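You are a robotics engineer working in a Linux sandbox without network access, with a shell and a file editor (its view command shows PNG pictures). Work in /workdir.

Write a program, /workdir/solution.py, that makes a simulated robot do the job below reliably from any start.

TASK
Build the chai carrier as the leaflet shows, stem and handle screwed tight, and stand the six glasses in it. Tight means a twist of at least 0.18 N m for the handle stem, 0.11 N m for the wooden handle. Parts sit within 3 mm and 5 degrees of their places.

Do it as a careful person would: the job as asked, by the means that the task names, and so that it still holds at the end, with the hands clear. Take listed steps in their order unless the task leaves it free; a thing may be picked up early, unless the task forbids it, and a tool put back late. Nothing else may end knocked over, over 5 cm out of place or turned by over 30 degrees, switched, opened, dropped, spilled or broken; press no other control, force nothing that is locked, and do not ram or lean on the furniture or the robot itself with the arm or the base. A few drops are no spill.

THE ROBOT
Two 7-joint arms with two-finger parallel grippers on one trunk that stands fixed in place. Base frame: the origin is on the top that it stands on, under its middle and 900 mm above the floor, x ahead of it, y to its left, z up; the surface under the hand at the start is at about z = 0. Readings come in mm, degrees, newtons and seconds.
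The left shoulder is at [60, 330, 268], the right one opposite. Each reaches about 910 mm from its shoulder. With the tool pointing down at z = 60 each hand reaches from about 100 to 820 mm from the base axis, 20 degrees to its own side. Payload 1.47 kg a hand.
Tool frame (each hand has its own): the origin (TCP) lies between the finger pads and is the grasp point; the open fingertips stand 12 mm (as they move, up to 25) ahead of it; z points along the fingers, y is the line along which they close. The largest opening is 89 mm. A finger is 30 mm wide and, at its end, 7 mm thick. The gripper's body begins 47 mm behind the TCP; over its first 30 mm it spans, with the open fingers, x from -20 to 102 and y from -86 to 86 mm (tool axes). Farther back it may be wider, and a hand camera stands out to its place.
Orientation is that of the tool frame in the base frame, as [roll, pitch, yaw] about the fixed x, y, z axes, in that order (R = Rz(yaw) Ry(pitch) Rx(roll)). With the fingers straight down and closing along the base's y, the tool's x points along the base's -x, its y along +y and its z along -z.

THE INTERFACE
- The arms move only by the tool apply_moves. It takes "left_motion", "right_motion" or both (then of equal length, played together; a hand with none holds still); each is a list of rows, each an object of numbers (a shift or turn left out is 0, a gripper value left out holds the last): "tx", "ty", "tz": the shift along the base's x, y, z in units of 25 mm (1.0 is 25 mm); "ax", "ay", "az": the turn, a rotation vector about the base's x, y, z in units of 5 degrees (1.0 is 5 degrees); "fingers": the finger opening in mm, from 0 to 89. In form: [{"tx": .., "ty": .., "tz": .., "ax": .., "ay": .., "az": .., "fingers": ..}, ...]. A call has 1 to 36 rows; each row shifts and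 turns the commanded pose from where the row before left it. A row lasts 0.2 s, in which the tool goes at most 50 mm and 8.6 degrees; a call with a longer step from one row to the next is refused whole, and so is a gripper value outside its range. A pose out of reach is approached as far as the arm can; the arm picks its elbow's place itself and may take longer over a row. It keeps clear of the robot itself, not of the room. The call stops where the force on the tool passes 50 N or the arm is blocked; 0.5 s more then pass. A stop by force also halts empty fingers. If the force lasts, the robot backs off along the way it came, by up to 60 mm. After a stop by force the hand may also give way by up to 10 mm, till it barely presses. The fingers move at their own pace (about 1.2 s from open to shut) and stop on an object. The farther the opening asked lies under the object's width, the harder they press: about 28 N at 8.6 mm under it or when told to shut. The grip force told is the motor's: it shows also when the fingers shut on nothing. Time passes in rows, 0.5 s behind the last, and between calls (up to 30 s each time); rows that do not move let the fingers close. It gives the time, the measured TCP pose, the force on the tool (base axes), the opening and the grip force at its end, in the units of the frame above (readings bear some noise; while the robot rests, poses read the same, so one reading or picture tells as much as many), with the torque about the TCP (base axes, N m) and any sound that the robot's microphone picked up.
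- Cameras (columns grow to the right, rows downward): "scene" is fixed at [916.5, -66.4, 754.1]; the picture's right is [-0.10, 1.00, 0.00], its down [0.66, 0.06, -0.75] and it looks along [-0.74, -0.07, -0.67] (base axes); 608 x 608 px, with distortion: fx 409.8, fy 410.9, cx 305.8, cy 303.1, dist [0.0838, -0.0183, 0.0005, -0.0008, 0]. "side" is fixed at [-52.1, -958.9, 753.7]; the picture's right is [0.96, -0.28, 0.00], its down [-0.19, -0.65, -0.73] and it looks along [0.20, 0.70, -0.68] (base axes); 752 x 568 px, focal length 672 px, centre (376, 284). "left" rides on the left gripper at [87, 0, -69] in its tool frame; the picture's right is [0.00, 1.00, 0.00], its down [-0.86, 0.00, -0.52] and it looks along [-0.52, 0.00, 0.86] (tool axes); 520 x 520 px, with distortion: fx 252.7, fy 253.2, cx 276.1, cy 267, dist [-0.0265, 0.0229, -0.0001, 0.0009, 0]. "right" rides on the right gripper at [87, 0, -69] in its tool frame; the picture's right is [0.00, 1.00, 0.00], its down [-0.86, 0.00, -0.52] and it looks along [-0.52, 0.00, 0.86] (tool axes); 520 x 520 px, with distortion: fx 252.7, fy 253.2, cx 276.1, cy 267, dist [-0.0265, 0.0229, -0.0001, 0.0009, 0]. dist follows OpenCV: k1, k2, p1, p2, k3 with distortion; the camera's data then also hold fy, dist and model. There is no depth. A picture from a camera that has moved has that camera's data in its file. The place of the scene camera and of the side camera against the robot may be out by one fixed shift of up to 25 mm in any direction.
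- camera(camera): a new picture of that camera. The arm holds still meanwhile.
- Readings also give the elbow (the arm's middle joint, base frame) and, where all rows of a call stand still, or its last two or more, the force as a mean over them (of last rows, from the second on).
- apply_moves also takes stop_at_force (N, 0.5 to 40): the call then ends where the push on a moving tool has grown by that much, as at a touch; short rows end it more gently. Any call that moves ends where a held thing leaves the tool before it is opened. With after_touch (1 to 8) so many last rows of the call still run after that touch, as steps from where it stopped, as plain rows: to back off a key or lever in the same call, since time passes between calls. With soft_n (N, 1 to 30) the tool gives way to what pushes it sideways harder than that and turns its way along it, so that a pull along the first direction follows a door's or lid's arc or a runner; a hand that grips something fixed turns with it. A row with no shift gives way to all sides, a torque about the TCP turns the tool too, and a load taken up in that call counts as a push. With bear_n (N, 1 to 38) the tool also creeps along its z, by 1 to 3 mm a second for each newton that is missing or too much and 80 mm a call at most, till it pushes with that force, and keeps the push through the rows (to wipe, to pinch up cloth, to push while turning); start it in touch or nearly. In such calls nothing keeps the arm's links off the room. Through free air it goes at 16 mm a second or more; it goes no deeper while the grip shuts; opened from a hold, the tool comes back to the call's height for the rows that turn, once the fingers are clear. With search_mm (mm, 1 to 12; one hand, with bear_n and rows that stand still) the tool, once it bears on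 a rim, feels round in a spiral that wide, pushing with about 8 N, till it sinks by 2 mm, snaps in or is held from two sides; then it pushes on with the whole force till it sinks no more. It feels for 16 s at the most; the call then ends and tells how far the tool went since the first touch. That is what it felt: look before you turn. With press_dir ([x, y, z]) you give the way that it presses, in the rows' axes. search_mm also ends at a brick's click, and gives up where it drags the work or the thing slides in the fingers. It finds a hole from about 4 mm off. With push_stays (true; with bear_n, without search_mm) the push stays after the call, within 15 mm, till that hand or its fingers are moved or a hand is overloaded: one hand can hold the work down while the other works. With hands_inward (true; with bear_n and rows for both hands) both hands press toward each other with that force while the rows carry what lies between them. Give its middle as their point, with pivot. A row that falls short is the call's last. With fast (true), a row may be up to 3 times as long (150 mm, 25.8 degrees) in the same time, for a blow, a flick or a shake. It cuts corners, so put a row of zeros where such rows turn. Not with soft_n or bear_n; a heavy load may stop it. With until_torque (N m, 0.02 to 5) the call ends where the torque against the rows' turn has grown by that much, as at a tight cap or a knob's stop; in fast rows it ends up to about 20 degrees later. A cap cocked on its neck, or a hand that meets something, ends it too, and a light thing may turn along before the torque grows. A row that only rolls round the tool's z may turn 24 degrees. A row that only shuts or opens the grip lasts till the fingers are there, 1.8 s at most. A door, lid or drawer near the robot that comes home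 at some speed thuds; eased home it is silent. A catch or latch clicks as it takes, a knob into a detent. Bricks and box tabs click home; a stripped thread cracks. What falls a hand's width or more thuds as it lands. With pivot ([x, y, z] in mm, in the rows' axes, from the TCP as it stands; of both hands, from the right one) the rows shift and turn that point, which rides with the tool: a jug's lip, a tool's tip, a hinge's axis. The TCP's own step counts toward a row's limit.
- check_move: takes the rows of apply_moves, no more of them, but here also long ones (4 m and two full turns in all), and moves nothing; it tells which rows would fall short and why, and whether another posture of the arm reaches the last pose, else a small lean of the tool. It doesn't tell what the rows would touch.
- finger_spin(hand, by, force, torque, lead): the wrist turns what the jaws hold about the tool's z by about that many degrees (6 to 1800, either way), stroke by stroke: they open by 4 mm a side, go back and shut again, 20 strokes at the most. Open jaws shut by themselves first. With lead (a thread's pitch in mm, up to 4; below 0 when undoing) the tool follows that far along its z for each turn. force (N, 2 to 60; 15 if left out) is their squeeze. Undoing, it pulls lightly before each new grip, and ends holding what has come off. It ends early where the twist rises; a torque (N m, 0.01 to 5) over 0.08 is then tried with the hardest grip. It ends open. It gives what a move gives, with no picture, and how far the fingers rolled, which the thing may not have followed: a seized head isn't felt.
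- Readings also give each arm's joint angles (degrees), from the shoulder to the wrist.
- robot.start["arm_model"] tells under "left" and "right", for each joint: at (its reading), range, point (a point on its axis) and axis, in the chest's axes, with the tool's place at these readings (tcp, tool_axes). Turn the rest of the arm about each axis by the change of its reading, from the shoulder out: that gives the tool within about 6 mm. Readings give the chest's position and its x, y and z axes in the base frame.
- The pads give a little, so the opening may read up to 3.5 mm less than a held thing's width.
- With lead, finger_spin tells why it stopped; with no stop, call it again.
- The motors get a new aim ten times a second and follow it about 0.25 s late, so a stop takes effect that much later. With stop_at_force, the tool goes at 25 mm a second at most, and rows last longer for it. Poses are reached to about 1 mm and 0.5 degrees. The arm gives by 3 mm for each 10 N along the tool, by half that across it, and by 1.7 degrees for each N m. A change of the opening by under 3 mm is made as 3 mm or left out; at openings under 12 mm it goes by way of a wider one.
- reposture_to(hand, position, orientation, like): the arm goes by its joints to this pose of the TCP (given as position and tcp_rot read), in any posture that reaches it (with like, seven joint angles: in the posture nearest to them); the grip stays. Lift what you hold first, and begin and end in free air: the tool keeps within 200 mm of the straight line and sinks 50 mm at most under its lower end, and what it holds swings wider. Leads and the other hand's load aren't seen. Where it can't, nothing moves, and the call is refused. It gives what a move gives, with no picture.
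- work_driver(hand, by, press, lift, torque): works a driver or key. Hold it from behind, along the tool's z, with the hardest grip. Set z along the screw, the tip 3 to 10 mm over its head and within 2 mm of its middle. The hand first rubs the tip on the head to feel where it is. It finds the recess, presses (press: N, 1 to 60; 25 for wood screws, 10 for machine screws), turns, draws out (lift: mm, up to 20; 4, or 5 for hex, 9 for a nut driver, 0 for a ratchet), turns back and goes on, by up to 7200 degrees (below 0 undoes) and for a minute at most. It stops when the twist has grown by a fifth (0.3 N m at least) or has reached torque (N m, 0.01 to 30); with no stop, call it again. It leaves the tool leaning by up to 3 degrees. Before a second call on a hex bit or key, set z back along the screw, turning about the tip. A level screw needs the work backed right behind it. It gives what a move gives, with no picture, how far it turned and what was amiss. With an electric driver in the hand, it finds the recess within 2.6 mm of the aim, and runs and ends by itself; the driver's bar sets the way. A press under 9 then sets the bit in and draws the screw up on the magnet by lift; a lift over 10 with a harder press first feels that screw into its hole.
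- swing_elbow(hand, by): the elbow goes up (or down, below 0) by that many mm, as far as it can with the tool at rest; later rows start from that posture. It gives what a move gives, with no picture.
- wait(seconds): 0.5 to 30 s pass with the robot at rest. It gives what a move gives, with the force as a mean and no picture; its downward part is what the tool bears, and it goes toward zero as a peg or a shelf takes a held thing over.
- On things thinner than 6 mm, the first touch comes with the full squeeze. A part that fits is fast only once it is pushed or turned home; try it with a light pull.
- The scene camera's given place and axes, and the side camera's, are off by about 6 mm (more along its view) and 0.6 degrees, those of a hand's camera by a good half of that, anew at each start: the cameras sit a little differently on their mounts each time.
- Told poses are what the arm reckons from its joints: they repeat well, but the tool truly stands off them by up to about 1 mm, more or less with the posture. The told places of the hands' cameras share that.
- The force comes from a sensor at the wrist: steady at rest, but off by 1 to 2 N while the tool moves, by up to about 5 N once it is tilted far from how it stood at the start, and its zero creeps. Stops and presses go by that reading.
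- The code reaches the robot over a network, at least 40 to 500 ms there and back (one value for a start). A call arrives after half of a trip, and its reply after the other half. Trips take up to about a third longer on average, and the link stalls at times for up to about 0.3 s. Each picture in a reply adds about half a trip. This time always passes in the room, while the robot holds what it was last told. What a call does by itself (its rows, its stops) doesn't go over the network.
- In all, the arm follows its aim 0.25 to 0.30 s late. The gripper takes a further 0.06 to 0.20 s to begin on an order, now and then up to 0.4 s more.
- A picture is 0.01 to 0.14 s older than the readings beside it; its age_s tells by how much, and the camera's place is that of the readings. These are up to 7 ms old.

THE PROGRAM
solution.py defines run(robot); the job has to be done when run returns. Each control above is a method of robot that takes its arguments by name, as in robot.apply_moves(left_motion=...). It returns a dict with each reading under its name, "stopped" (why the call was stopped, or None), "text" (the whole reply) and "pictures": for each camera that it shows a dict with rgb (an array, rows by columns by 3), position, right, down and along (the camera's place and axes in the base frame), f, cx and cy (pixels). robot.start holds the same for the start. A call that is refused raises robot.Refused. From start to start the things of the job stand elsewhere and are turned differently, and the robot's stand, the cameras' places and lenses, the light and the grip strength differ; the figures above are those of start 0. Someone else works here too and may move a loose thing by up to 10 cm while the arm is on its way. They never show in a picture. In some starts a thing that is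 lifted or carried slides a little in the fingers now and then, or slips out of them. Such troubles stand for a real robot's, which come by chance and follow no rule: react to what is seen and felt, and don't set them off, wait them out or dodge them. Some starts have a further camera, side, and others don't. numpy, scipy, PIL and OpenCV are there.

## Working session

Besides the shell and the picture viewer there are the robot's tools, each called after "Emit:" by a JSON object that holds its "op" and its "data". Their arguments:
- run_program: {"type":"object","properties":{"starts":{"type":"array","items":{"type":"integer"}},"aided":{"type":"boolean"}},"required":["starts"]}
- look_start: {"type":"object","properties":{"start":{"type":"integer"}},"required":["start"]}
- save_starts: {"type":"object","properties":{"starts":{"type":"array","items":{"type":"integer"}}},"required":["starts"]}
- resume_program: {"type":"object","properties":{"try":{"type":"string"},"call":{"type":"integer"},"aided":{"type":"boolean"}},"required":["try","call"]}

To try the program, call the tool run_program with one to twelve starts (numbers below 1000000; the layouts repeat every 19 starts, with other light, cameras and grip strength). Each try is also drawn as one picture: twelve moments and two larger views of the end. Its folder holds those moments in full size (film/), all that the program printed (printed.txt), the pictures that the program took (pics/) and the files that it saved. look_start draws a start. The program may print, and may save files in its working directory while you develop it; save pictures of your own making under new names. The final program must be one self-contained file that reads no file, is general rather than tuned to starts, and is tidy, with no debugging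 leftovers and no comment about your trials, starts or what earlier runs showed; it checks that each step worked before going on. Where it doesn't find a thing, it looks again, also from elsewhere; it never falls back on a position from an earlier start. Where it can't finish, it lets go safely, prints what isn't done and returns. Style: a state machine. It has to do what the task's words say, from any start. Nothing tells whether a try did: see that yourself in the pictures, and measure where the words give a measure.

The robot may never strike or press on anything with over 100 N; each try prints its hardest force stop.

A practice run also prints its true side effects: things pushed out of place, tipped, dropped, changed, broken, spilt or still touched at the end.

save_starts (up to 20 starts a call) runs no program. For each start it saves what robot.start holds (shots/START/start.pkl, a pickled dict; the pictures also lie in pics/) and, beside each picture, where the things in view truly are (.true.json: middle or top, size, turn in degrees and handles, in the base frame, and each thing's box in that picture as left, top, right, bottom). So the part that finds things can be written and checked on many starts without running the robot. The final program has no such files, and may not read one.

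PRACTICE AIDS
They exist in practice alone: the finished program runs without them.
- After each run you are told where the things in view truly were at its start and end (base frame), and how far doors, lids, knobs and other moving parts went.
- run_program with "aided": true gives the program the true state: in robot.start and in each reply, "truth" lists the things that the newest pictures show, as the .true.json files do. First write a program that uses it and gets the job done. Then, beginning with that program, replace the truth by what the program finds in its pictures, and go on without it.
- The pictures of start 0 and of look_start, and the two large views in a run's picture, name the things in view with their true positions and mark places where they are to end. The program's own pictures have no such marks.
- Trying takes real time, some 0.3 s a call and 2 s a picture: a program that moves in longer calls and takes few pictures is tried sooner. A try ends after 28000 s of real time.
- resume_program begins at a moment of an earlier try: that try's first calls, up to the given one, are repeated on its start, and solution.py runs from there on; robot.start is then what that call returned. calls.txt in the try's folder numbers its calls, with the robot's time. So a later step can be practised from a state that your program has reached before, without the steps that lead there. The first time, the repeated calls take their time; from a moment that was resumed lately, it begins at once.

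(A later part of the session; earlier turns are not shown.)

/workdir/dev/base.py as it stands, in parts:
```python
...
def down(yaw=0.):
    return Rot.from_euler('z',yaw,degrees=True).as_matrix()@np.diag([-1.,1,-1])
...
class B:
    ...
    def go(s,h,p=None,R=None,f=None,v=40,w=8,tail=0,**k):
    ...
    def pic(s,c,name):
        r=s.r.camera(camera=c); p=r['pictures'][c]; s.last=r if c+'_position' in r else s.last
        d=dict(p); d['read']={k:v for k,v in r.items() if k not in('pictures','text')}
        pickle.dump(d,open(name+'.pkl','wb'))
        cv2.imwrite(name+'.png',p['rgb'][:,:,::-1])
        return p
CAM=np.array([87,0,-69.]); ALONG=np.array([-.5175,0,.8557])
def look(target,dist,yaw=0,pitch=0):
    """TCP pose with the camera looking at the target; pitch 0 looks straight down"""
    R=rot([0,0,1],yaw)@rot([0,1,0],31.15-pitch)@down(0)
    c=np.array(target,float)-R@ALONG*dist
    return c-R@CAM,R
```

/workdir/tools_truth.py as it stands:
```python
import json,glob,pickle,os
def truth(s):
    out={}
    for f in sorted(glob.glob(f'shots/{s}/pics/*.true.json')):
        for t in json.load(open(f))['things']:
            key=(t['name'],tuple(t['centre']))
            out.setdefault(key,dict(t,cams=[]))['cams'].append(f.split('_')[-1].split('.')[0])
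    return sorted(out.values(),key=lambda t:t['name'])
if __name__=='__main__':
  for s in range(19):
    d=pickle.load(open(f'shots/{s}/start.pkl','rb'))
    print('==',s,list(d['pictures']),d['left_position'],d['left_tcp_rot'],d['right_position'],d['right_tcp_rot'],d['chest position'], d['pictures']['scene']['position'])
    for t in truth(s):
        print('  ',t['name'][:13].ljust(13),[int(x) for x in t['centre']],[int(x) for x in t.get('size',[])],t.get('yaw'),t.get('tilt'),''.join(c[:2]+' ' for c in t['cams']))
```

View /tmp/leaf0.png

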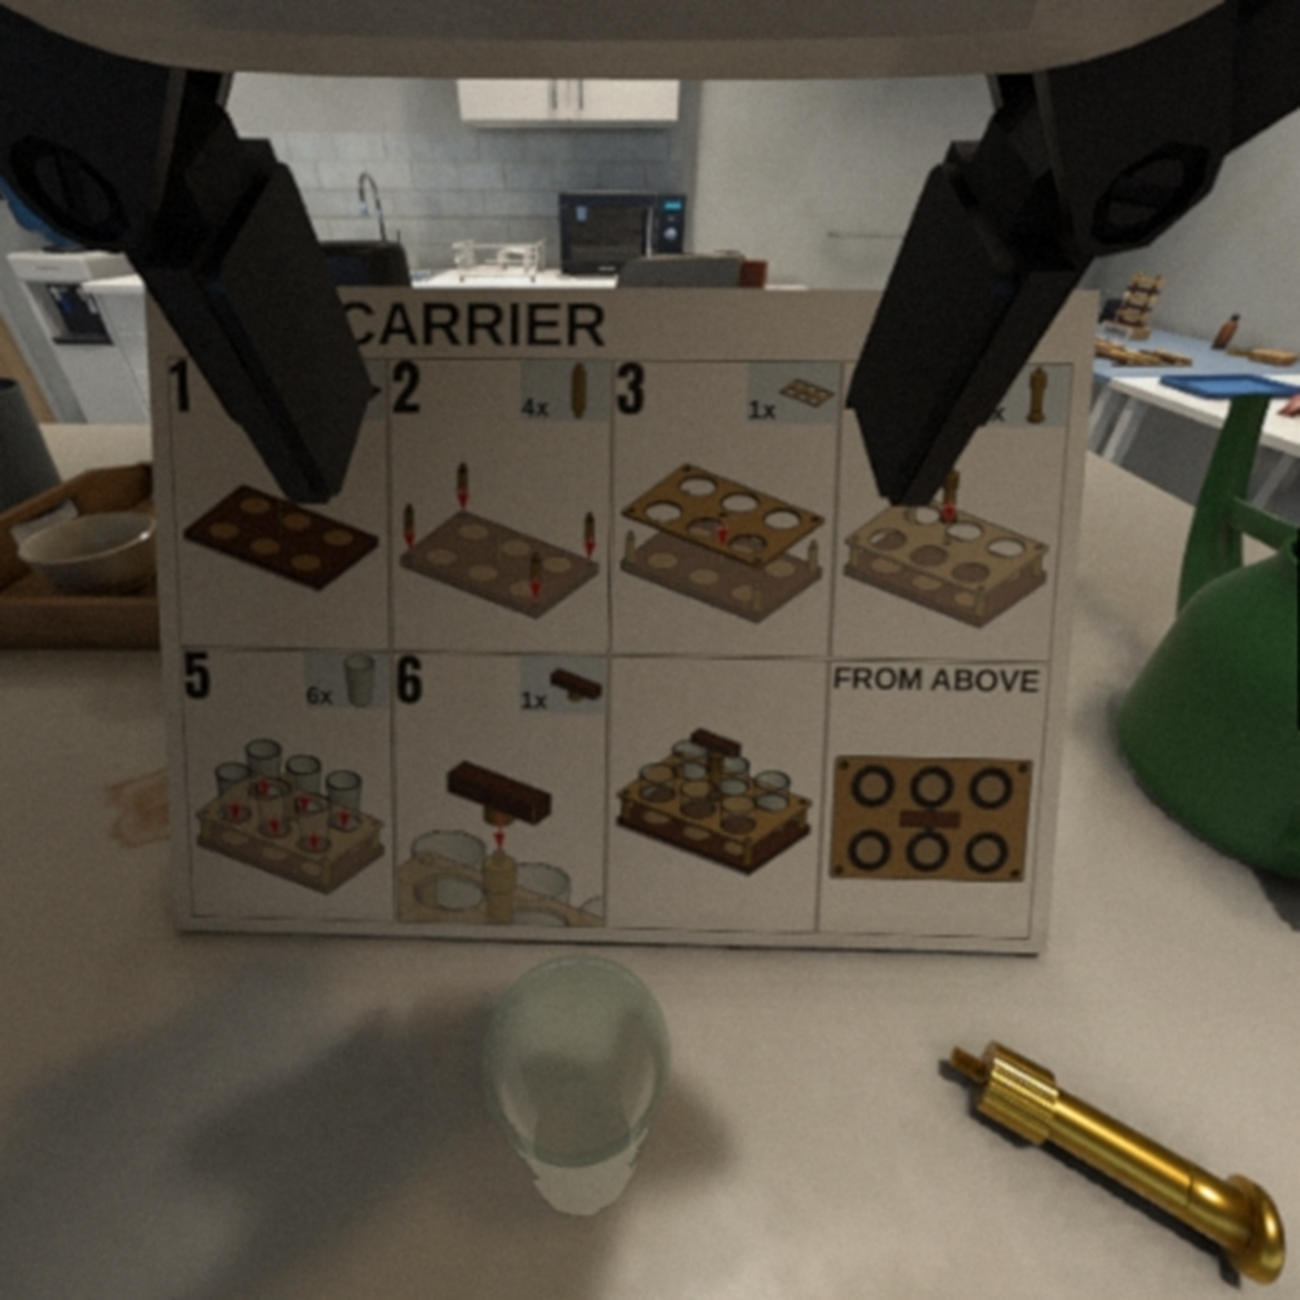

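View /tmp/leaf.png

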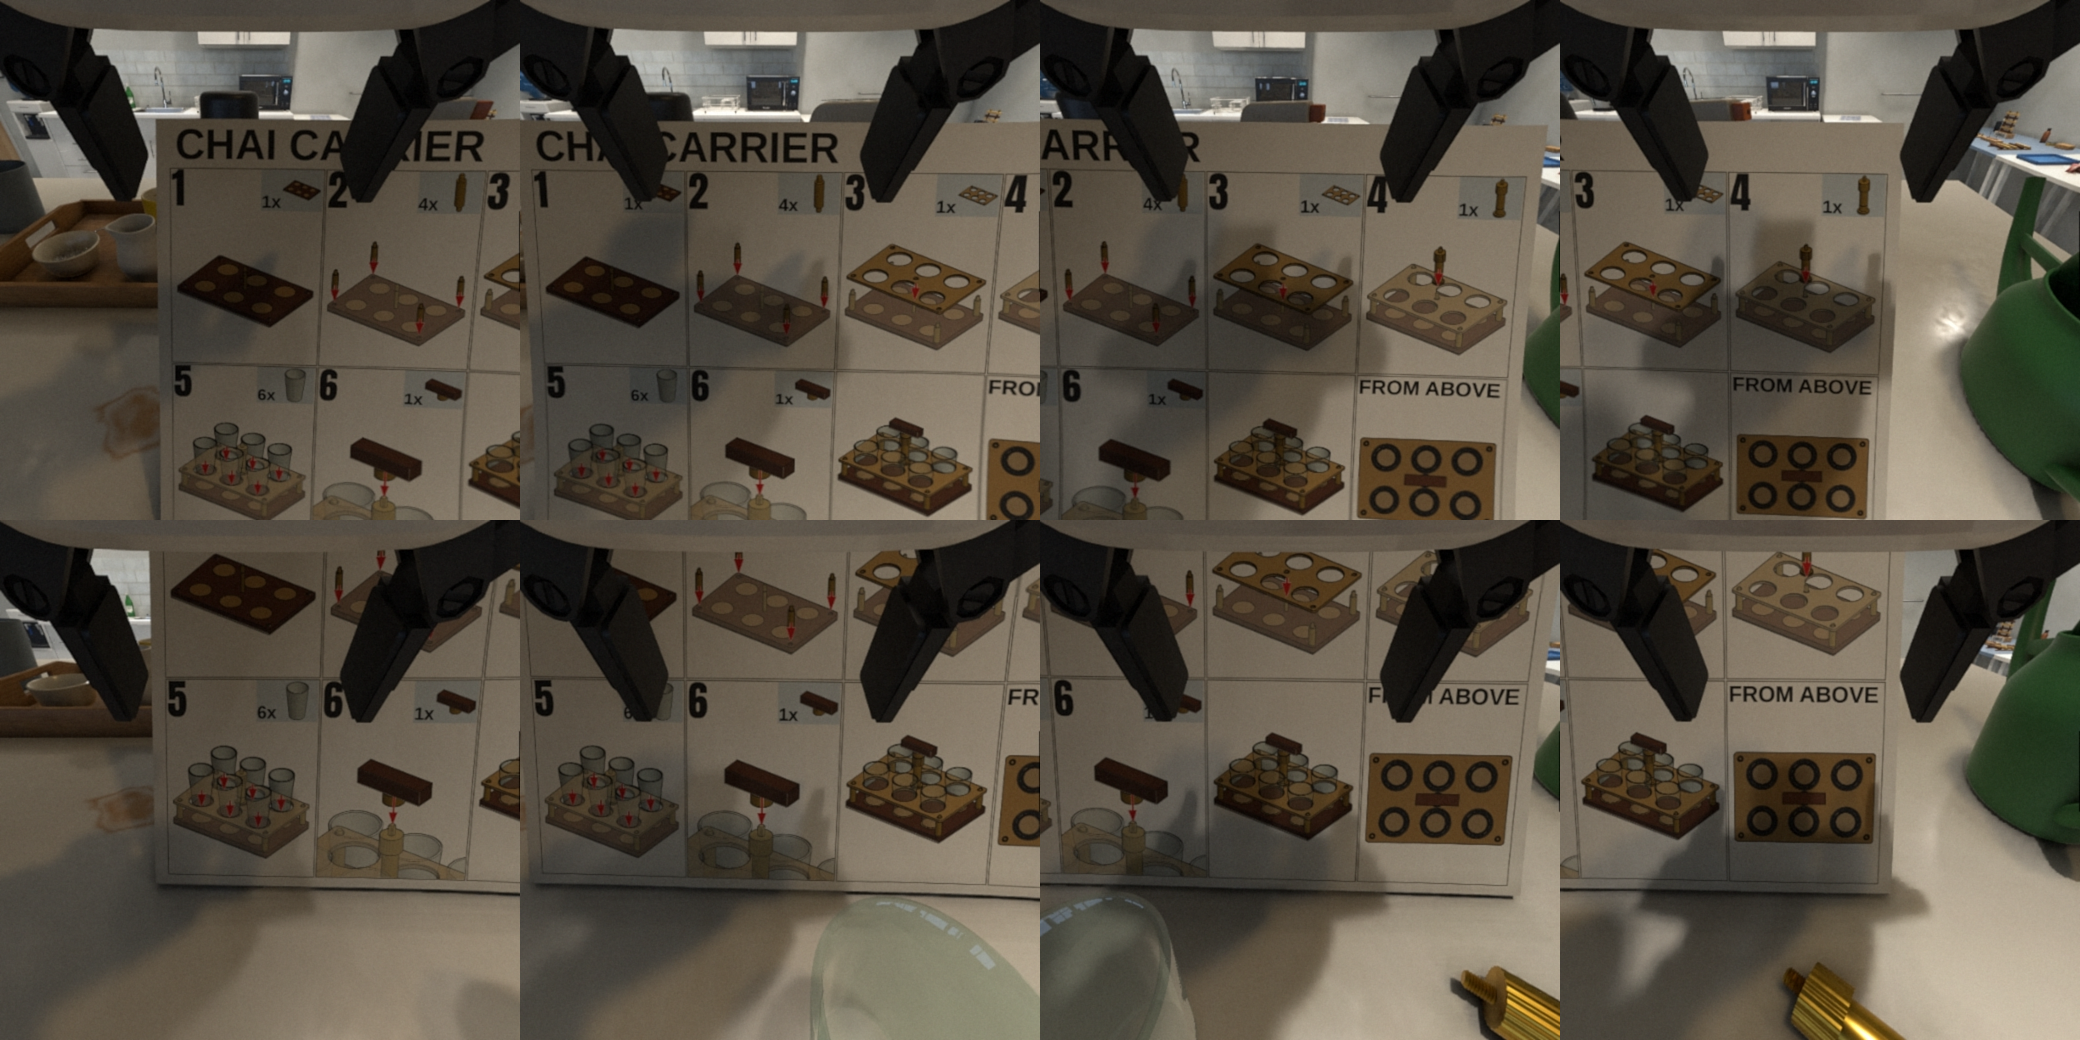

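```bash
cd /workdir/runs/002_start0; python3 - <<'E'
from PIL import Image
W=Image.new('RGB',(2080,1400))
for k,n in enumerate(['board','handle','stem']):
    W.paste(Image.open(n+'.png').rotate(180).resize((693,693),Image.LANCZOS),((k%3)*693,0))
for k,n in enumerate(['rack','base']):
    W.paste(Image.open(n+'.png').rotate(180).resize((700,700),Image.LANCZOS),((k%3)*700,700))
W.paste(Image.open('leaf6.png').rotate(180).crop((0,200,380,400)).resize((680,358),Image.LANCZOS),(1400,700))
W.save('/tmp/parts.png')
E
```

```text
(no output)
```

View /tmp/parts.png

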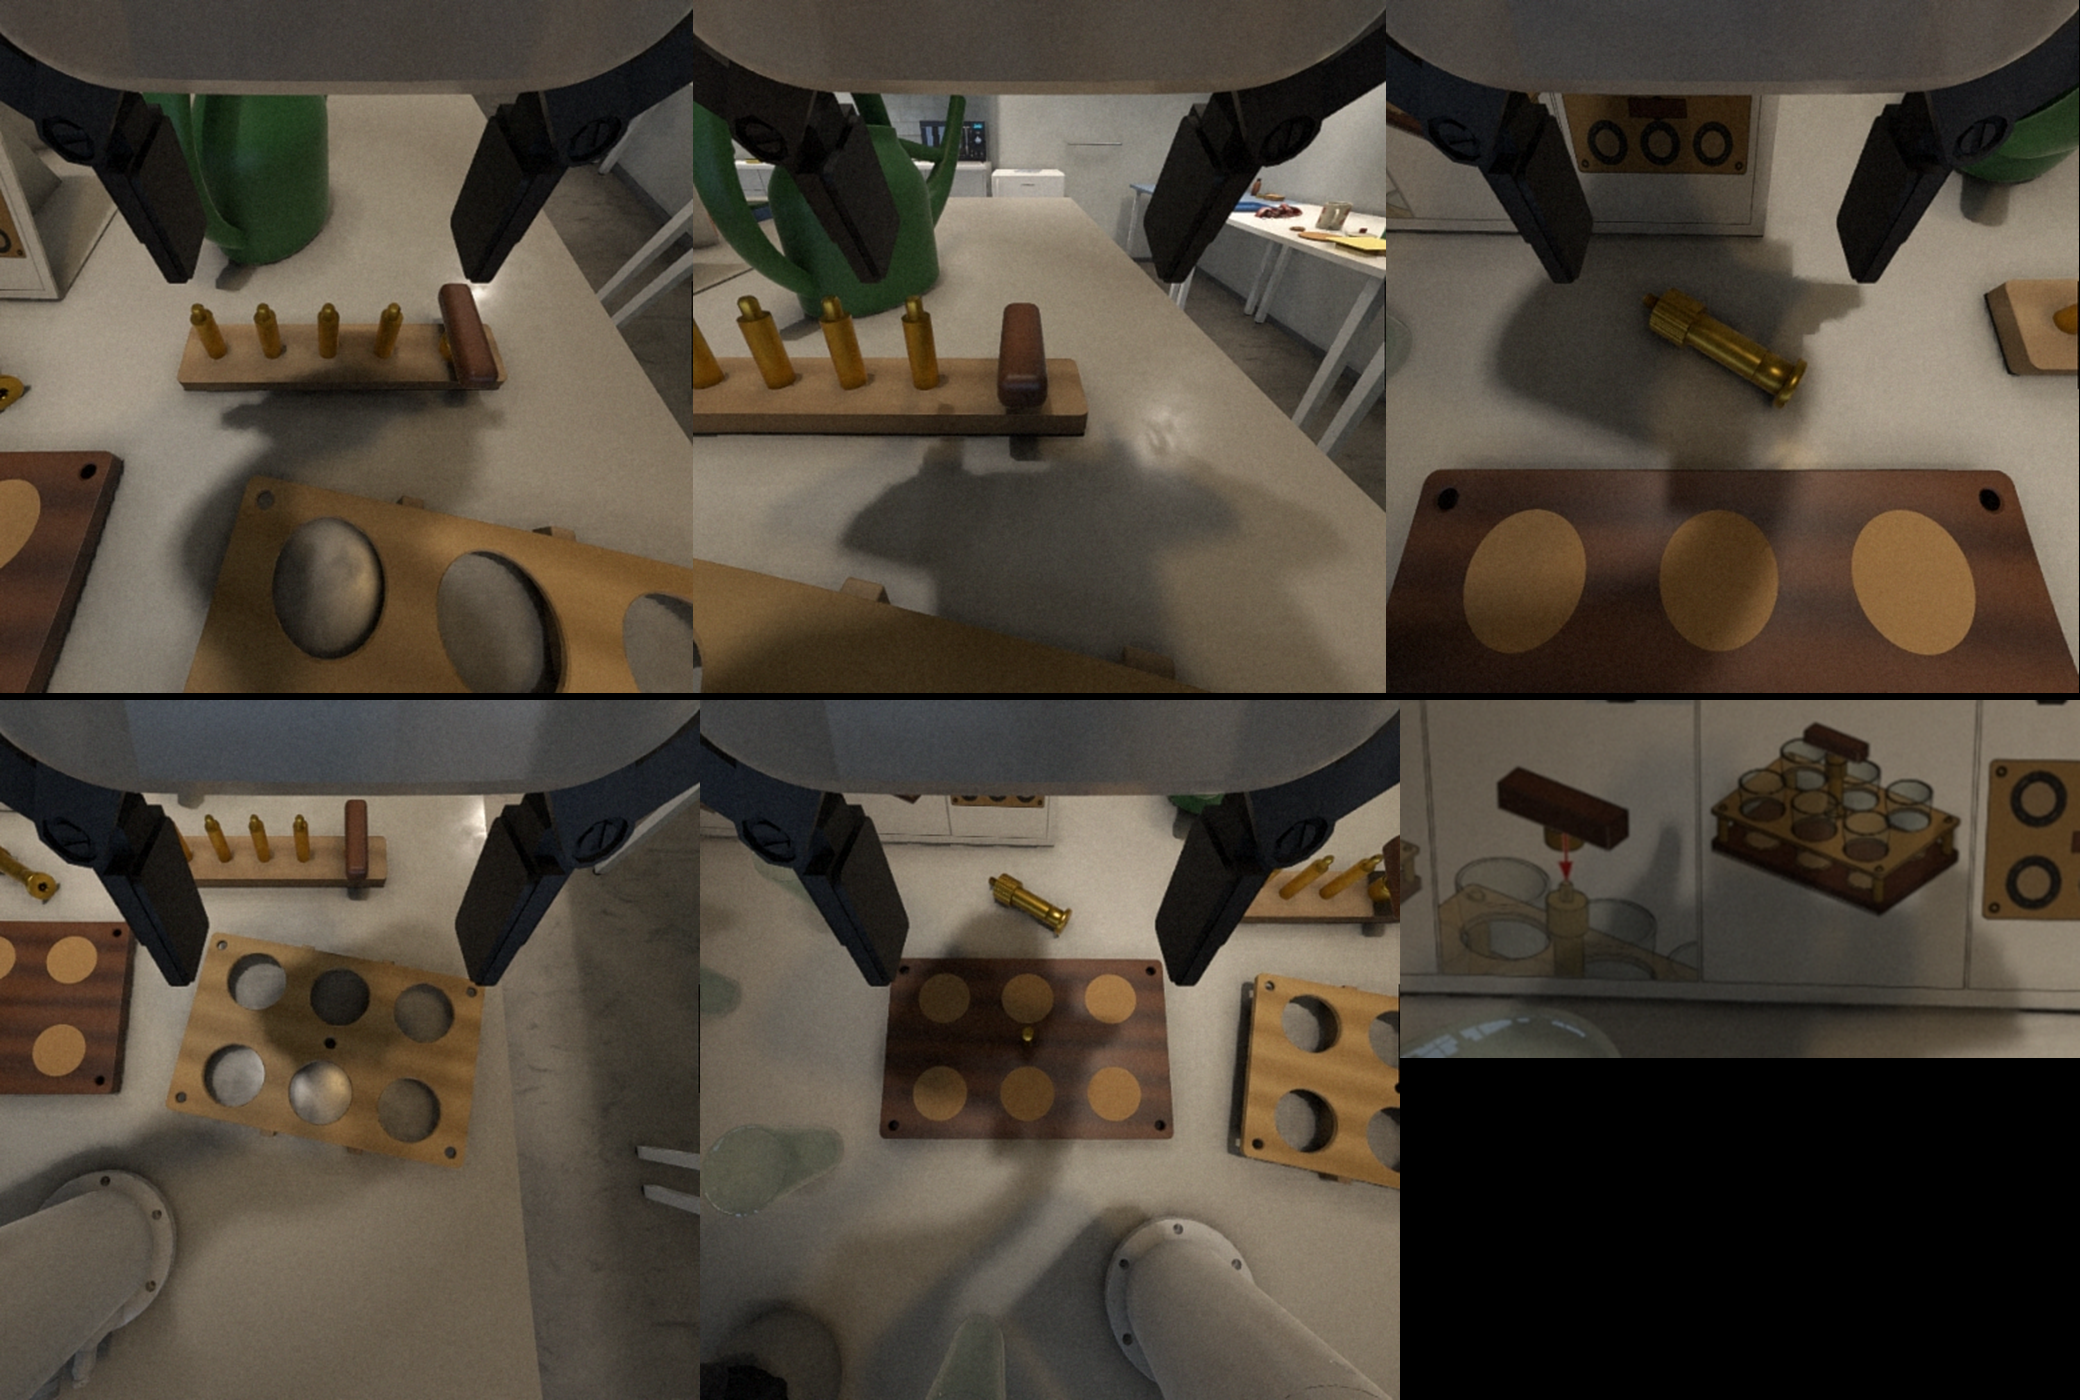

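View /workdir/runs/002_start0/film.png

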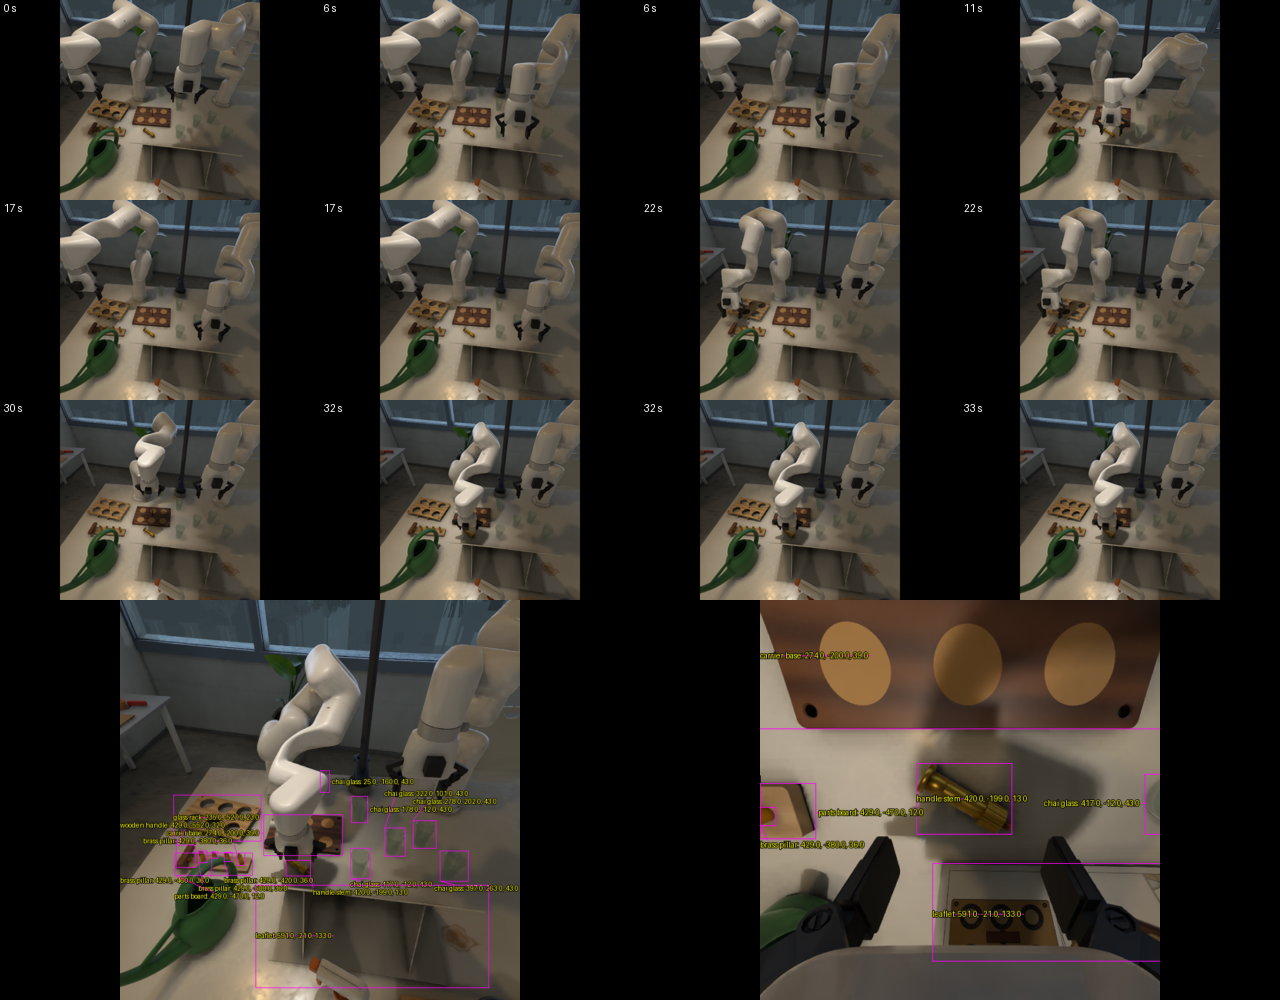

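```bash
cd /workdir; cat > dev/layouts.py <<'E'
import sys; sys.path.insert(0,'/workdir')
from tools_truth import truth
import numpy as np, cv2
W=np.full((4*360,5*440,3),255,np.uint8)
for s in range(19):
    im=np.full((360,440,3),255,np.uint8)
    k=0.34
    P=lambda x,y:(int(190-y*k),int(300-x*k))
    for y in(330,-330): cv2.circle(im,P(60,y),int(63*k),(0,0,0),2)
    cv2.circle(im,P(0,0),3,(0,0,0),-1)
    for t in truth(s):
        c=np.array(t['centre'][:2]); n=t['name']
        if 'size' not in t: continue
        a=np.radians(t['yaw']); u=np.array([np.cos(a),np.sin(a)]); v=np.array([-u[1],u[0]])
        sx,sy=t['size'][:2]
        if n=='chai glass': cv2.circle(im,P(*c),int(29*k),(0,160,0),2); continue
        if n=='handle stem':
            cv2.arrowedLine(im,P(*(c-45*u)),P(*(c+45*u)),(0,160,255),3); continue
        col={'carrier base':(0,0,160),'glass rack':(0,120,200),'leaflet':(120,120,120)}.get(n,(200,0,0))
        pts=np.array([P(*(c+i*u*sx/2+j*v*sy/2)) for i,j in[(1,1),(1,-1),(-1,-1),(-1,1)]])
        cv2.polylines(im,[pts],True,col,2)
        if n=='carrier base':
            hs=[c+i*118*u+j*72*v for i in(1,-1) for j in(1,-1)]
            print(s,sorted([(int(np.linalg.norm(h-[60,-330])),int(np.linalg.norm(h-[60,330]))) for h in hs]),int(np.linalg.norm(c-[60,-330])),int(np.linalg.norm(c-[60,330])))
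    cv2.putText(im,str(s),(5,25),0,0.9,(0,0,0),2); cv2.rectangle(im,(0,0),(439,359),(0,0,0),1)
    W[(s//5)*360:(s//5+1)*360,(s%5)*440:(s%5+1)*440]=im
cv2.imwrite('/tmp/lay.png',W)
E
python3 dev/layouts.py
cat > dev/cam.py <<'E'
import numpy as np, cv2, pickle
def K(p): return np.array([[p['f'],0,p['cx']],[0,p.get('fy',p['f']),p['cy']],[0,0,1.]])
def proj(p,X):
    X=np.asarray(X,float); sh=X.shape[:-1]
    Rc=np.array([p['right'],p['down'],p['along']],float)
    c=(X.reshape(-1,3)-p['position'])@Rc.T
    x,y=c[:,0]/c[:,2],c[:,1]/c[:,2]
    k1,k2,p1,p2,k3=p.get('dist',np.zeros(5))
    r2=x*x+y*y; d=1+k1*r2+k2*r2*r2+k3*r2**3
    u=x*d+2*p1*x*y+p2*(r2+2*x*x); v=y*d+p1*(r2+2*y*y)+2*p2*x*y
    return np.stack([p['f']*u+p['cx'],p.get('fy',p['f'])*v+p['cy']],-1).reshape(*sh,2)
def ortho(p,c,z,w,h,yaw=0,s=4):
    a=np.radians(yaw); u=np.array([np.cos(a),np.sin(a)]); v=np.array([-u[1],u[0]])
    i,j=np.meshgrid(np.arange(-w/2,w/2,1/s),np.arange(-h/2,h/2,1/s))
    xy=np.array(c)+i[...,None]*u+j[...,None]*v
    uv=proj(p,np.concatenate([xy,np.full(i.shape+(1,),z)],-1)).astype(np.float32)
    return cv2.remap(p['rgb'],uv[...,0],uv[...,1],cv2.INTER_CUBIC)
E
```

```text
0 [(142, 663), (285, 435), (286, 708), (378, 501)] 250 571
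1 [(214, 450), (354, 306), (362, 500), (459, 376)] 330 391
2 [(99, 704), (218, 471), (239, 736), (308, 518)] 182 602
3 [(255, 469), (356, 531), (469, 255), (531, 356)] 393 393
4 [(145, 534), (245, 573), (371, 302), (421, 366)] 283 437
5 [(219, 444), (327, 542), (363, 304), (437, 435)] 317 417
6 [(165, 569), (289, 622), (366, 347), (436, 428)] 300 484
7 [(172, 674), (298, 450), (316, 724), (399, 522)] 274 587
8 [(128, 656), (272, 701), (284, 428), (372, 494)] 241 564
9 [(79, 655), (173, 513), (314, 726), (350, 601)] 213 613
10 [(121, 709), (224, 477), (261, 744), (322, 527)] 201 609
11 [(132, 669), (271, 439), (276, 709), (364, 498)] 236 573
12 [(142, 663), (285, 435), (286, 708), (378, 501)] 250 571
13 [(159, 571), (300, 558), (316, 345), (406, 322)] 275 443
14 [(181, 562), (304, 618), (381, 342), (453, 428)] 316 480
15 [(164, 586), (300, 619), (342, 352), (424, 405)] 291 484
16 [(180, 566), (307, 618), (375, 342), (450, 423)] 314 480
17 [(134, 717), (223, 485), (273, 751), (326, 534)] 207 617
18 [(177, 499), (319, 365), (320, 616), (416, 514)] 288 487
```

View /tmp/lay.png

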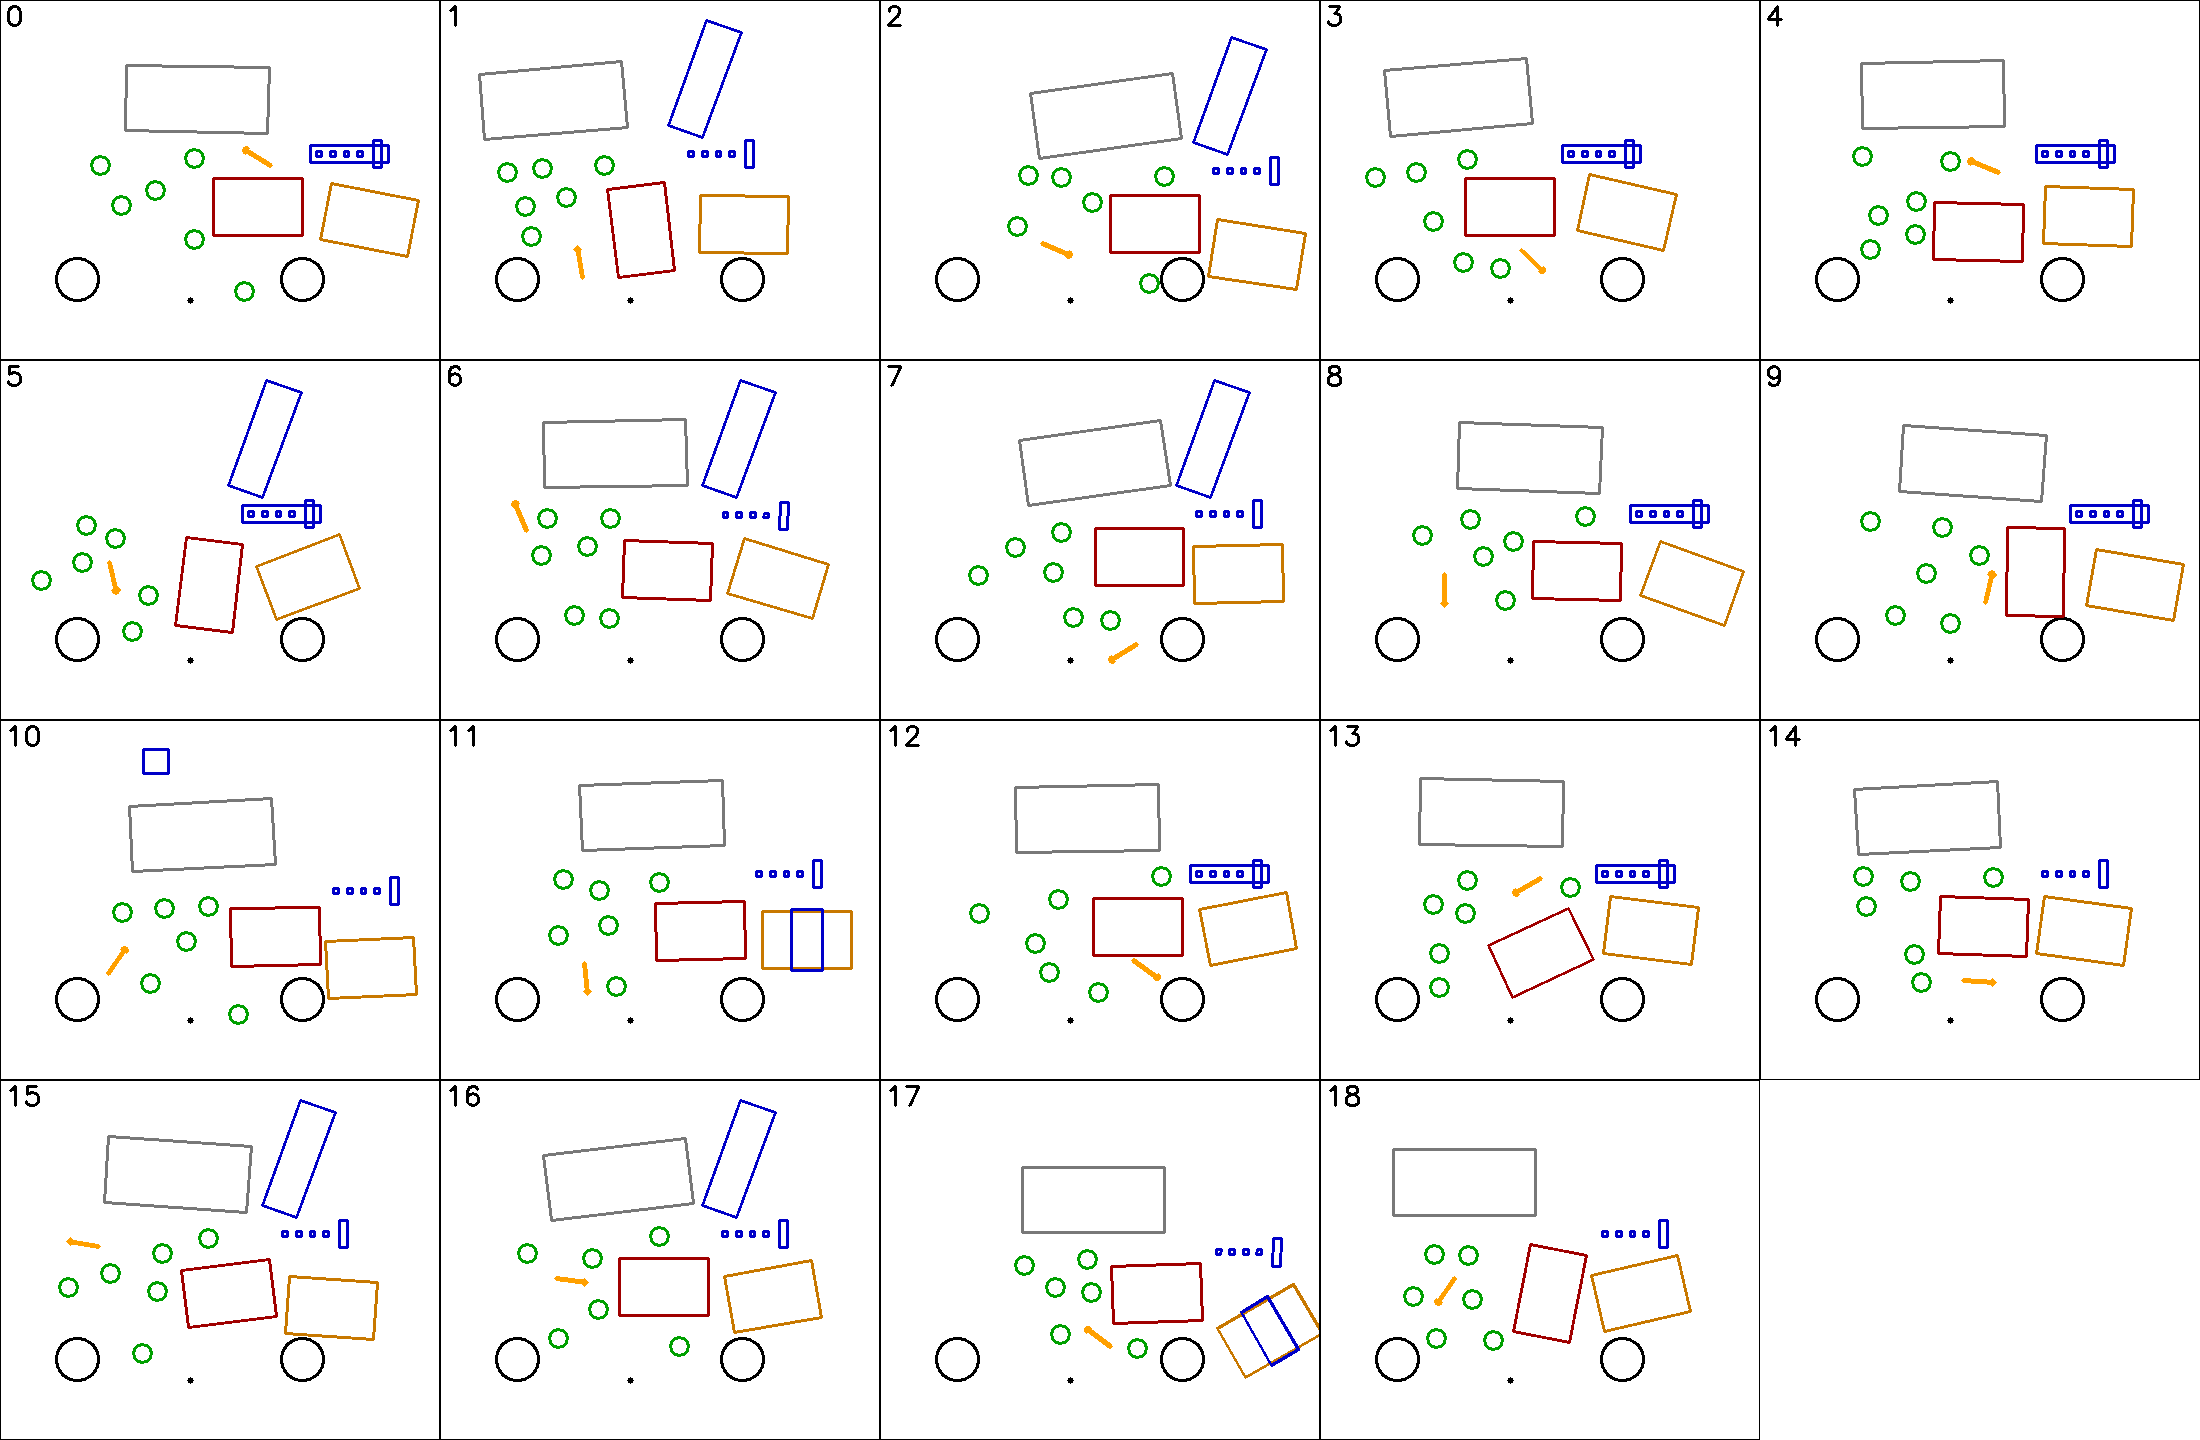

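```bash
cd /workdir; python3 - <<'E'
s=open('dev/base.py').read()
s=s.replace("""r=s.r.camera(camera=c); p=r['pictures'][c]; s.last=r if c+'_position' in r else s.last
        d=dict(p); d['read']={k:v for k,v in r.items() if k not in('pictures','text')}""","""r=s.r.camera(camera=c); p=r['pictures'][c]
        d=dict(p); d['read']={k:v for k,v in s.last.items() if k not in('pictures','text')}; d['truth']=r.get('truth')""")
s=s.replace("        cv2.imwrite(name+'.png',p['rgb'][:,:,::-1])\n","")
open('dev/base.py','w').write(s)
E
cat > dev/e2.py <<'E'
def run(robot):
    b=B(robot)
    b.go('left',[330,330,300],down(0))
    def shot(h,name,t,d,yaw,pitch):
        p,R=look(t,d,yaw,pitch); b.go(h,p,R,tail=2); b.pic(h,name)
    b.go('right',[330,-100,250],down(0))
    for i,(d,yaw,pitch) in enumerate([(260,0,15),(260,45,25),(260,90,30),(260,120,30),(260,60,45),(260,0,50),(260,-25,30)]):
        shot('right',f'base{i}',[274,0,20],d,yaw,pitch)
    b.go('right',[330,-100,250],down(0))
    shot('right','hole',[346,-118,16],130,0,15)
    b.go('right',[330,-100,250],down(0))
    shot('right','stud',[274,0,50],140,30,55)
    b.go('right',[330,-100,250],down(0))
    shot('right','stem0',[115,-67,13],160,90,10)
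    b.go('right',[330,-200,250],down(0))
    shot('right','rack0',[257,-343,26],280,0,15)
    shot('right','rack1',[257,-343,26],280,45,30)
    b.go('right',[380,-270,250],down(0))
    shot('right','pil0',[429,-240,40],150,0,45)
    shot('right','pil1',[429,-240,40],160,0,70)
    b.go('right',[380,-270,250],down(0))
    shot('right','han0',[429,-352,30],160,0,20)
    b.go('right',[430,-400,250],down(70))
    shot('right','han1',[429,-352,30],150,90,65)
    b.go('right',[430,-450,250],down(70))
    shot('left','gl0',[359,395,43],200,0,25)
    shot('left','gl1',[359,395,43],230,-70,55)
    b.go('left',[330,330,300],down(0))
    b.pic('scene','scene'); b.pic('side','side')
E
cat dev/base.py dev/e2.py > solution.py
```

```text
(no output)
```

Emit:
{"op": "run_program", "data": {"starts": [3], "aided": true}}

```text
start 3: the program ran to its end; ended at 58 s after 49 calls; force stops 0; side effects: none; picture: runs/003_start3/film.png
truly, at the start (base frame, mm): carrier base middle [274.0, 0.0, 39.0], turned -90.0 degrees; glass rack middle [257.0, -343.0, 23.0], turned -103.0 degrees; brass pillar middle [429.0, -180.0, 36.0], turned 90.0 degrees; brass pillar middle [429.0, -220.0, 36.0], turned 90.0 degrees; brass pillar middle [429.0, -260.0, 36.0], turned 90.0 degrees; brass pillar middle [429.0, -300.0, 36.0], turned 90.0 degrees; chai glass middle [109.0, 136.0, 43.0], turned 46.0 degrees; chai glass middle [359.0, 395.0, 43.0], turned 49.0 degrees; chai glass middle [93.0, 28.0, 43.0], turned 76.0 degrees; chai glass middle [375.0, 275.0, 43.0], turned 59.0 degrees; chai glass middle [413.0, 126.0, 43.0], turned -18.0 degrees; chai glass middle [231.0, 224.0, 43.0], turned 129.0 degrees; handle stem middle [115.0, -67.0, 13.0], turned -134.0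 degrees; wooden handle middle [429.0, -352.0, 32.0], turned 0.0 degrees; leaflet middle [596.0, 152.0, 133.0], turned -85.0 degrees; parts board middle [429.0, -270.0, 12.0], turned -90.0 degrees
truly, at the end (base frame, mm): carrier base middle [274.0, 0.0, 39.0], turned -90.0 degrees; glass rack middle [257.0, -343.0, 23.0], turned -103.0 degrees; brass pillar middle [429.0, -180.0, 36.0], turned 90.0 degrees; brass pillar middle [429.0, -220.0, 36.0], turned 90.0 degrees; brass pillar middle [429.0, -260.0, 36.0], turned 90.0 degrees; brass pillar middle [429.0, -300.0, 36.0], turned 90.0 degrees; chai glass middle [109.0, 136.0, 43.0], turned 46.0 degrees; chai glass middle [359.0, 395.0, 43.0], turned 49.0 degrees; chai glass middle [93.0, 28.0, 43.0], turned 76.0 degrees; chai glass middle [375.0, 275.0, 43.0], turned 59.0 degrees; chai glass middle [413.0, 126.0, 43.0], turned -18.0 degrees; chai glass middle [231.0, 224.0, 43.0], turned 129.0 degrees; handle stem middle [115.0, -67.0, 13.0], turned -134.0 degrees; wooden handle middle [429.0, -352.0, 32.0], turned 0.0 degrees; parts board middle [429.0, -270.0, 12.0], turned -90.0 degrees; plate rest middle [257.0, -343.0, 10.0], turned -103.0 degrees
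] [-179.8, -21.0, -90.1] F [0.2, 0.1, 0.3] T [0.01, 0.03, -0.01] w 88.8 0.1 J [175.4, -78.0, -83.4, 138.0, -62.7, 100.7, -135.6] None
go t 33.7 right [329.3, -201.1, 250.2] [179.8, -0.2, -180.0] F [0.2, -0.3, 0.3] T [0.04, 0.03, -0.01] w 88.8 0.0 J [113.7, -81.5, -49.8, 138.3, -52.5, 108.1, -98.6] None
go t 35.7 right [248.5, -342.2, 205.8] [-179.9, -16.1, -180.0] F [0.6, 0.0, 0.1] T [0.0, 0.08, 0.0] w 88.8 0.0 J [88.5, -99.3, -50.5, 147.3, -42.8, 125.4, -110.6] None
go t 38.0 right [219.0, -381.9, 197.6] [179.9, -1.0, -135.0] F [0.4, 0.2, 0.2] T [-0.04, 0.05, 0.0] w 88.8 0.0 J [78.1, -116.0, -36.8, 159.1, -45.6, 132.7, -163.2] None
go t 40.1 right [380.3, -270.4, 250.9] [-179.7, -0.1, 179.9] F [0.0, 0.0, 0.5] T [-0.01, -0.01, 0.01] w 88.8 0.1 J [100.3, -77.0, -53.2, 134.3, -53.9, 105.4, -116.0] None
go t 42.2 right [422.8, -240.5, 99.6] [179.8, 13.6, -179.8] F [0.3, 0.3, 0.1] T [-0.05, 0.05, -0.01] w 88.8 0.1 J [98.4, -83.7, -77.5, 151.0, -88.7, 85.7, -109.7] None
go t 44.2 right [390.0, -239.3, 95.6] [179.9, 38.9, 179.9] F [-0.1, -0.2, 0.4] T [0.03, 0.03, 0.01] w 88.8 0.0 J [80.8, -83.9, -84.0, 174.4, -122.1, 76.5, -98.0] None
go t 45.9 right [380.2, -270.2, 249.8] [-179.9, 0.2, 179.9] F [0.6, -0.4, 0.3] T [0.05, 0.08, -0.01] w 88.8 0.0 J [99.3, -76.3, -53.3, 134.8, -53.6, 104.2, -116.5] None
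go t 47.9 right [446.3, -352.7, 95.5] [179.9, -11.2, -179.8] F [0.1, 0.3, 0.2] T [-0.05, 0.02, 0.01] w 88.8 0.1 J [99.1, -83.2, -80.4, 127.2, -70.4, 101.0, -131.9] None
go t 50.0 right [433.5, -388.2, 213.0] [178.5, -2.3, -127.4] F [-0.2, 0.0, 0.0] T [-0.01, -0.03, -0.02] w 88.8 0.0 J [120.2, -115.9, -38.8, 124.7, -83.1, 147.7, -175.8] None
go t 50.9 right [432.9, -385.9, 212.0] [178.7, -2.7, -127.5] F [0.3, 0.0, 0.0] T [0.0, 0.05, 0.0] w 88.8 0.2 J [120.3, -115.7, -39.2, 124.9, -83.0, 147.8, -175.2] None
go t 51.8 right [432.2, -386.5, 213.1] [178.7, -2.7, -127.5] F [0.3, 0.0, 0.1] T [0.0, 0.05, 0.0] w 88.8 0.0 J [120.2, -115.6, -39.1, 124.8, -82.7, 147.8, -175.1] None
go t 53.8 left [353.3, 394.6, 147.1] [-179.8, -6.1, 179.7] F [-0.2, 0.1, 0.2] T [-0.02, -0.04, 0.0] w 88.8 0.1 J [57.8, -51.6, -63.2, 148.3, -45.1, 75.3, -153.5] None
go t 55.7 left [343.0, 429.5, 147.7] [-175.3, 8.1, 146.8] F [-0.1, -0.4, 0.1] T [0.07, -0.02, 0.01] w 88.8 0.0 J [69.1, -115.8, -60.9, 149.4, -73.9, 118.3, -175.5] None
go t 57.6 left [330.4, 329.6, 300.8] [-179.9, -0.2, -179.8] F [-0.1, 0.2, 0.1] T [-0.03, -0.02, 0.0] w 88.8 0.2 J [82.1, -74.1, -41.6, 135.2, -42.0, 108.3, -127.1] None
```

```bash
cd /workdir; cut -c1-250 runs/003_start3/printed.txt | sed 's/ F \[.*J / J /' | head -16; cd runs/003_start3; python3 - <<'E'
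from PIL import Image
import pickle
ns=['base0','base2','base4','hole','stud','stem0','rack0','pil0','pil1','han0','gl0','gl1']
W=Image.new('RGB',(2080,1560))
for k,n in enumerate(ns):
    W.paste(Image.fromarray(pickle.load(open(n+'.pkl','rb'))['rgb']).rotate(180),((k%4)*520,(k//4)*520))
W.save('/tmp/parts.png')
E
```

```text
go t 1.4 left [329.9, 329.8, 299.5] [-179.9, 0.3, -179.8] J [56.6, -56.7, -35.4, 138.5, -29.1, 92.0, -145.8] None
go t 2.4 right [330.0, -100.1, 249.4] [-179.9, 0.0, 180.0] J [64.4, -24.9, -20.9, 135.8, -9.4, 68.0, -131.1] None
go t 4.3 right [270.9, -0.4, 181.0] [179.8, -15.9, -179.9] J [71.7, -4.5, -20.6, 128.9, 11.9, 65.7, -134.7] None
go t 6.6 right [252.5, -21.8, 177.8] [-179.9, -6.5, -135.1] J [74.4, -12.5, -16.4, 137.2, -2.4, 61.2, -165.0] None
go t 8.9 right [274.2, -44.2, 173.8] [179.9, -0.9, -90.0] J [132.5, -54.6, -67.0, 139.6, -50.3, 77.3, -175.5] None
go t 10.3 right [287.2, -40.8, 175.0] [179.8, -1.0, -70.5] J [168.0, -115.9, -50.0, 132.9, -83.6, 137.2, -175.4] None
go t 12.8 right [232.6, -71.8, 157.3] [-179.8, 13.7, -120.0] J [136.7, -102.7, -60.9, 158.3, -79.0, 104.5, -127.5] None
go t 15.5 right [180.2, 0.5, 150.4] [179.8, 18.9, 179.9] J [164.6, -70.5, -67.2, 145.2, -74.6, 99.0, -47.8] None
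go t 17.4 right [234.2, 18.6, 174.5] [-179.7, -1.2, 155.1] J [158.3, -77.5, -69.1, 131.7, -65.6, 95.9, -41.3] None
go t 19.2 right [329.5, -100.6, 250.3] [179.8, -0.1, 179.8] J [140.6, -85.3, -53.6, 129.0, -61.4, 113.8, -82.4] None
go t 21.4 right [376.7, -117.2, 50.6] [-179.8, -16.2, -179.7] J [132.7, -96.9, -83.7, 127.0, -75.5, 102.2, -98.2] None
go t 23.3 right [330.0, -100.3, 250.8] [179.7, -0.1, 179.9] J [137.6, -81.1, -54.9, 129.4, -59.3, 109.7, -84.7] None
go t 25.3 right [267.1, -3.3, 101.3] [-179.8, 23.7, -149.8] J [145.8, -84.2, -77.6, 154.2, -100.1, 90.5, -89.7] None
go t 27.0 right [330.7, -100.1, 250.0] [180.0, 0.2, -180.0] J [137.7, -81.1, -55.0, 129.4, -59.6, 109.8, -84.6] None
go t 30.4 right [114.6, -38.2, 74.8] [-179.8, -21.0, -90.1] J [175.4, -78.0, -83.4, 138.0, -62.7, 100.7, -135.6] None
go t 33.7 right [329.3, -201.1, 250.2] [179.8, -0.2, -180.0] J [113.7, -81.5, -49.8, 138.3, -52.5, 108.1, -98.6] None
```

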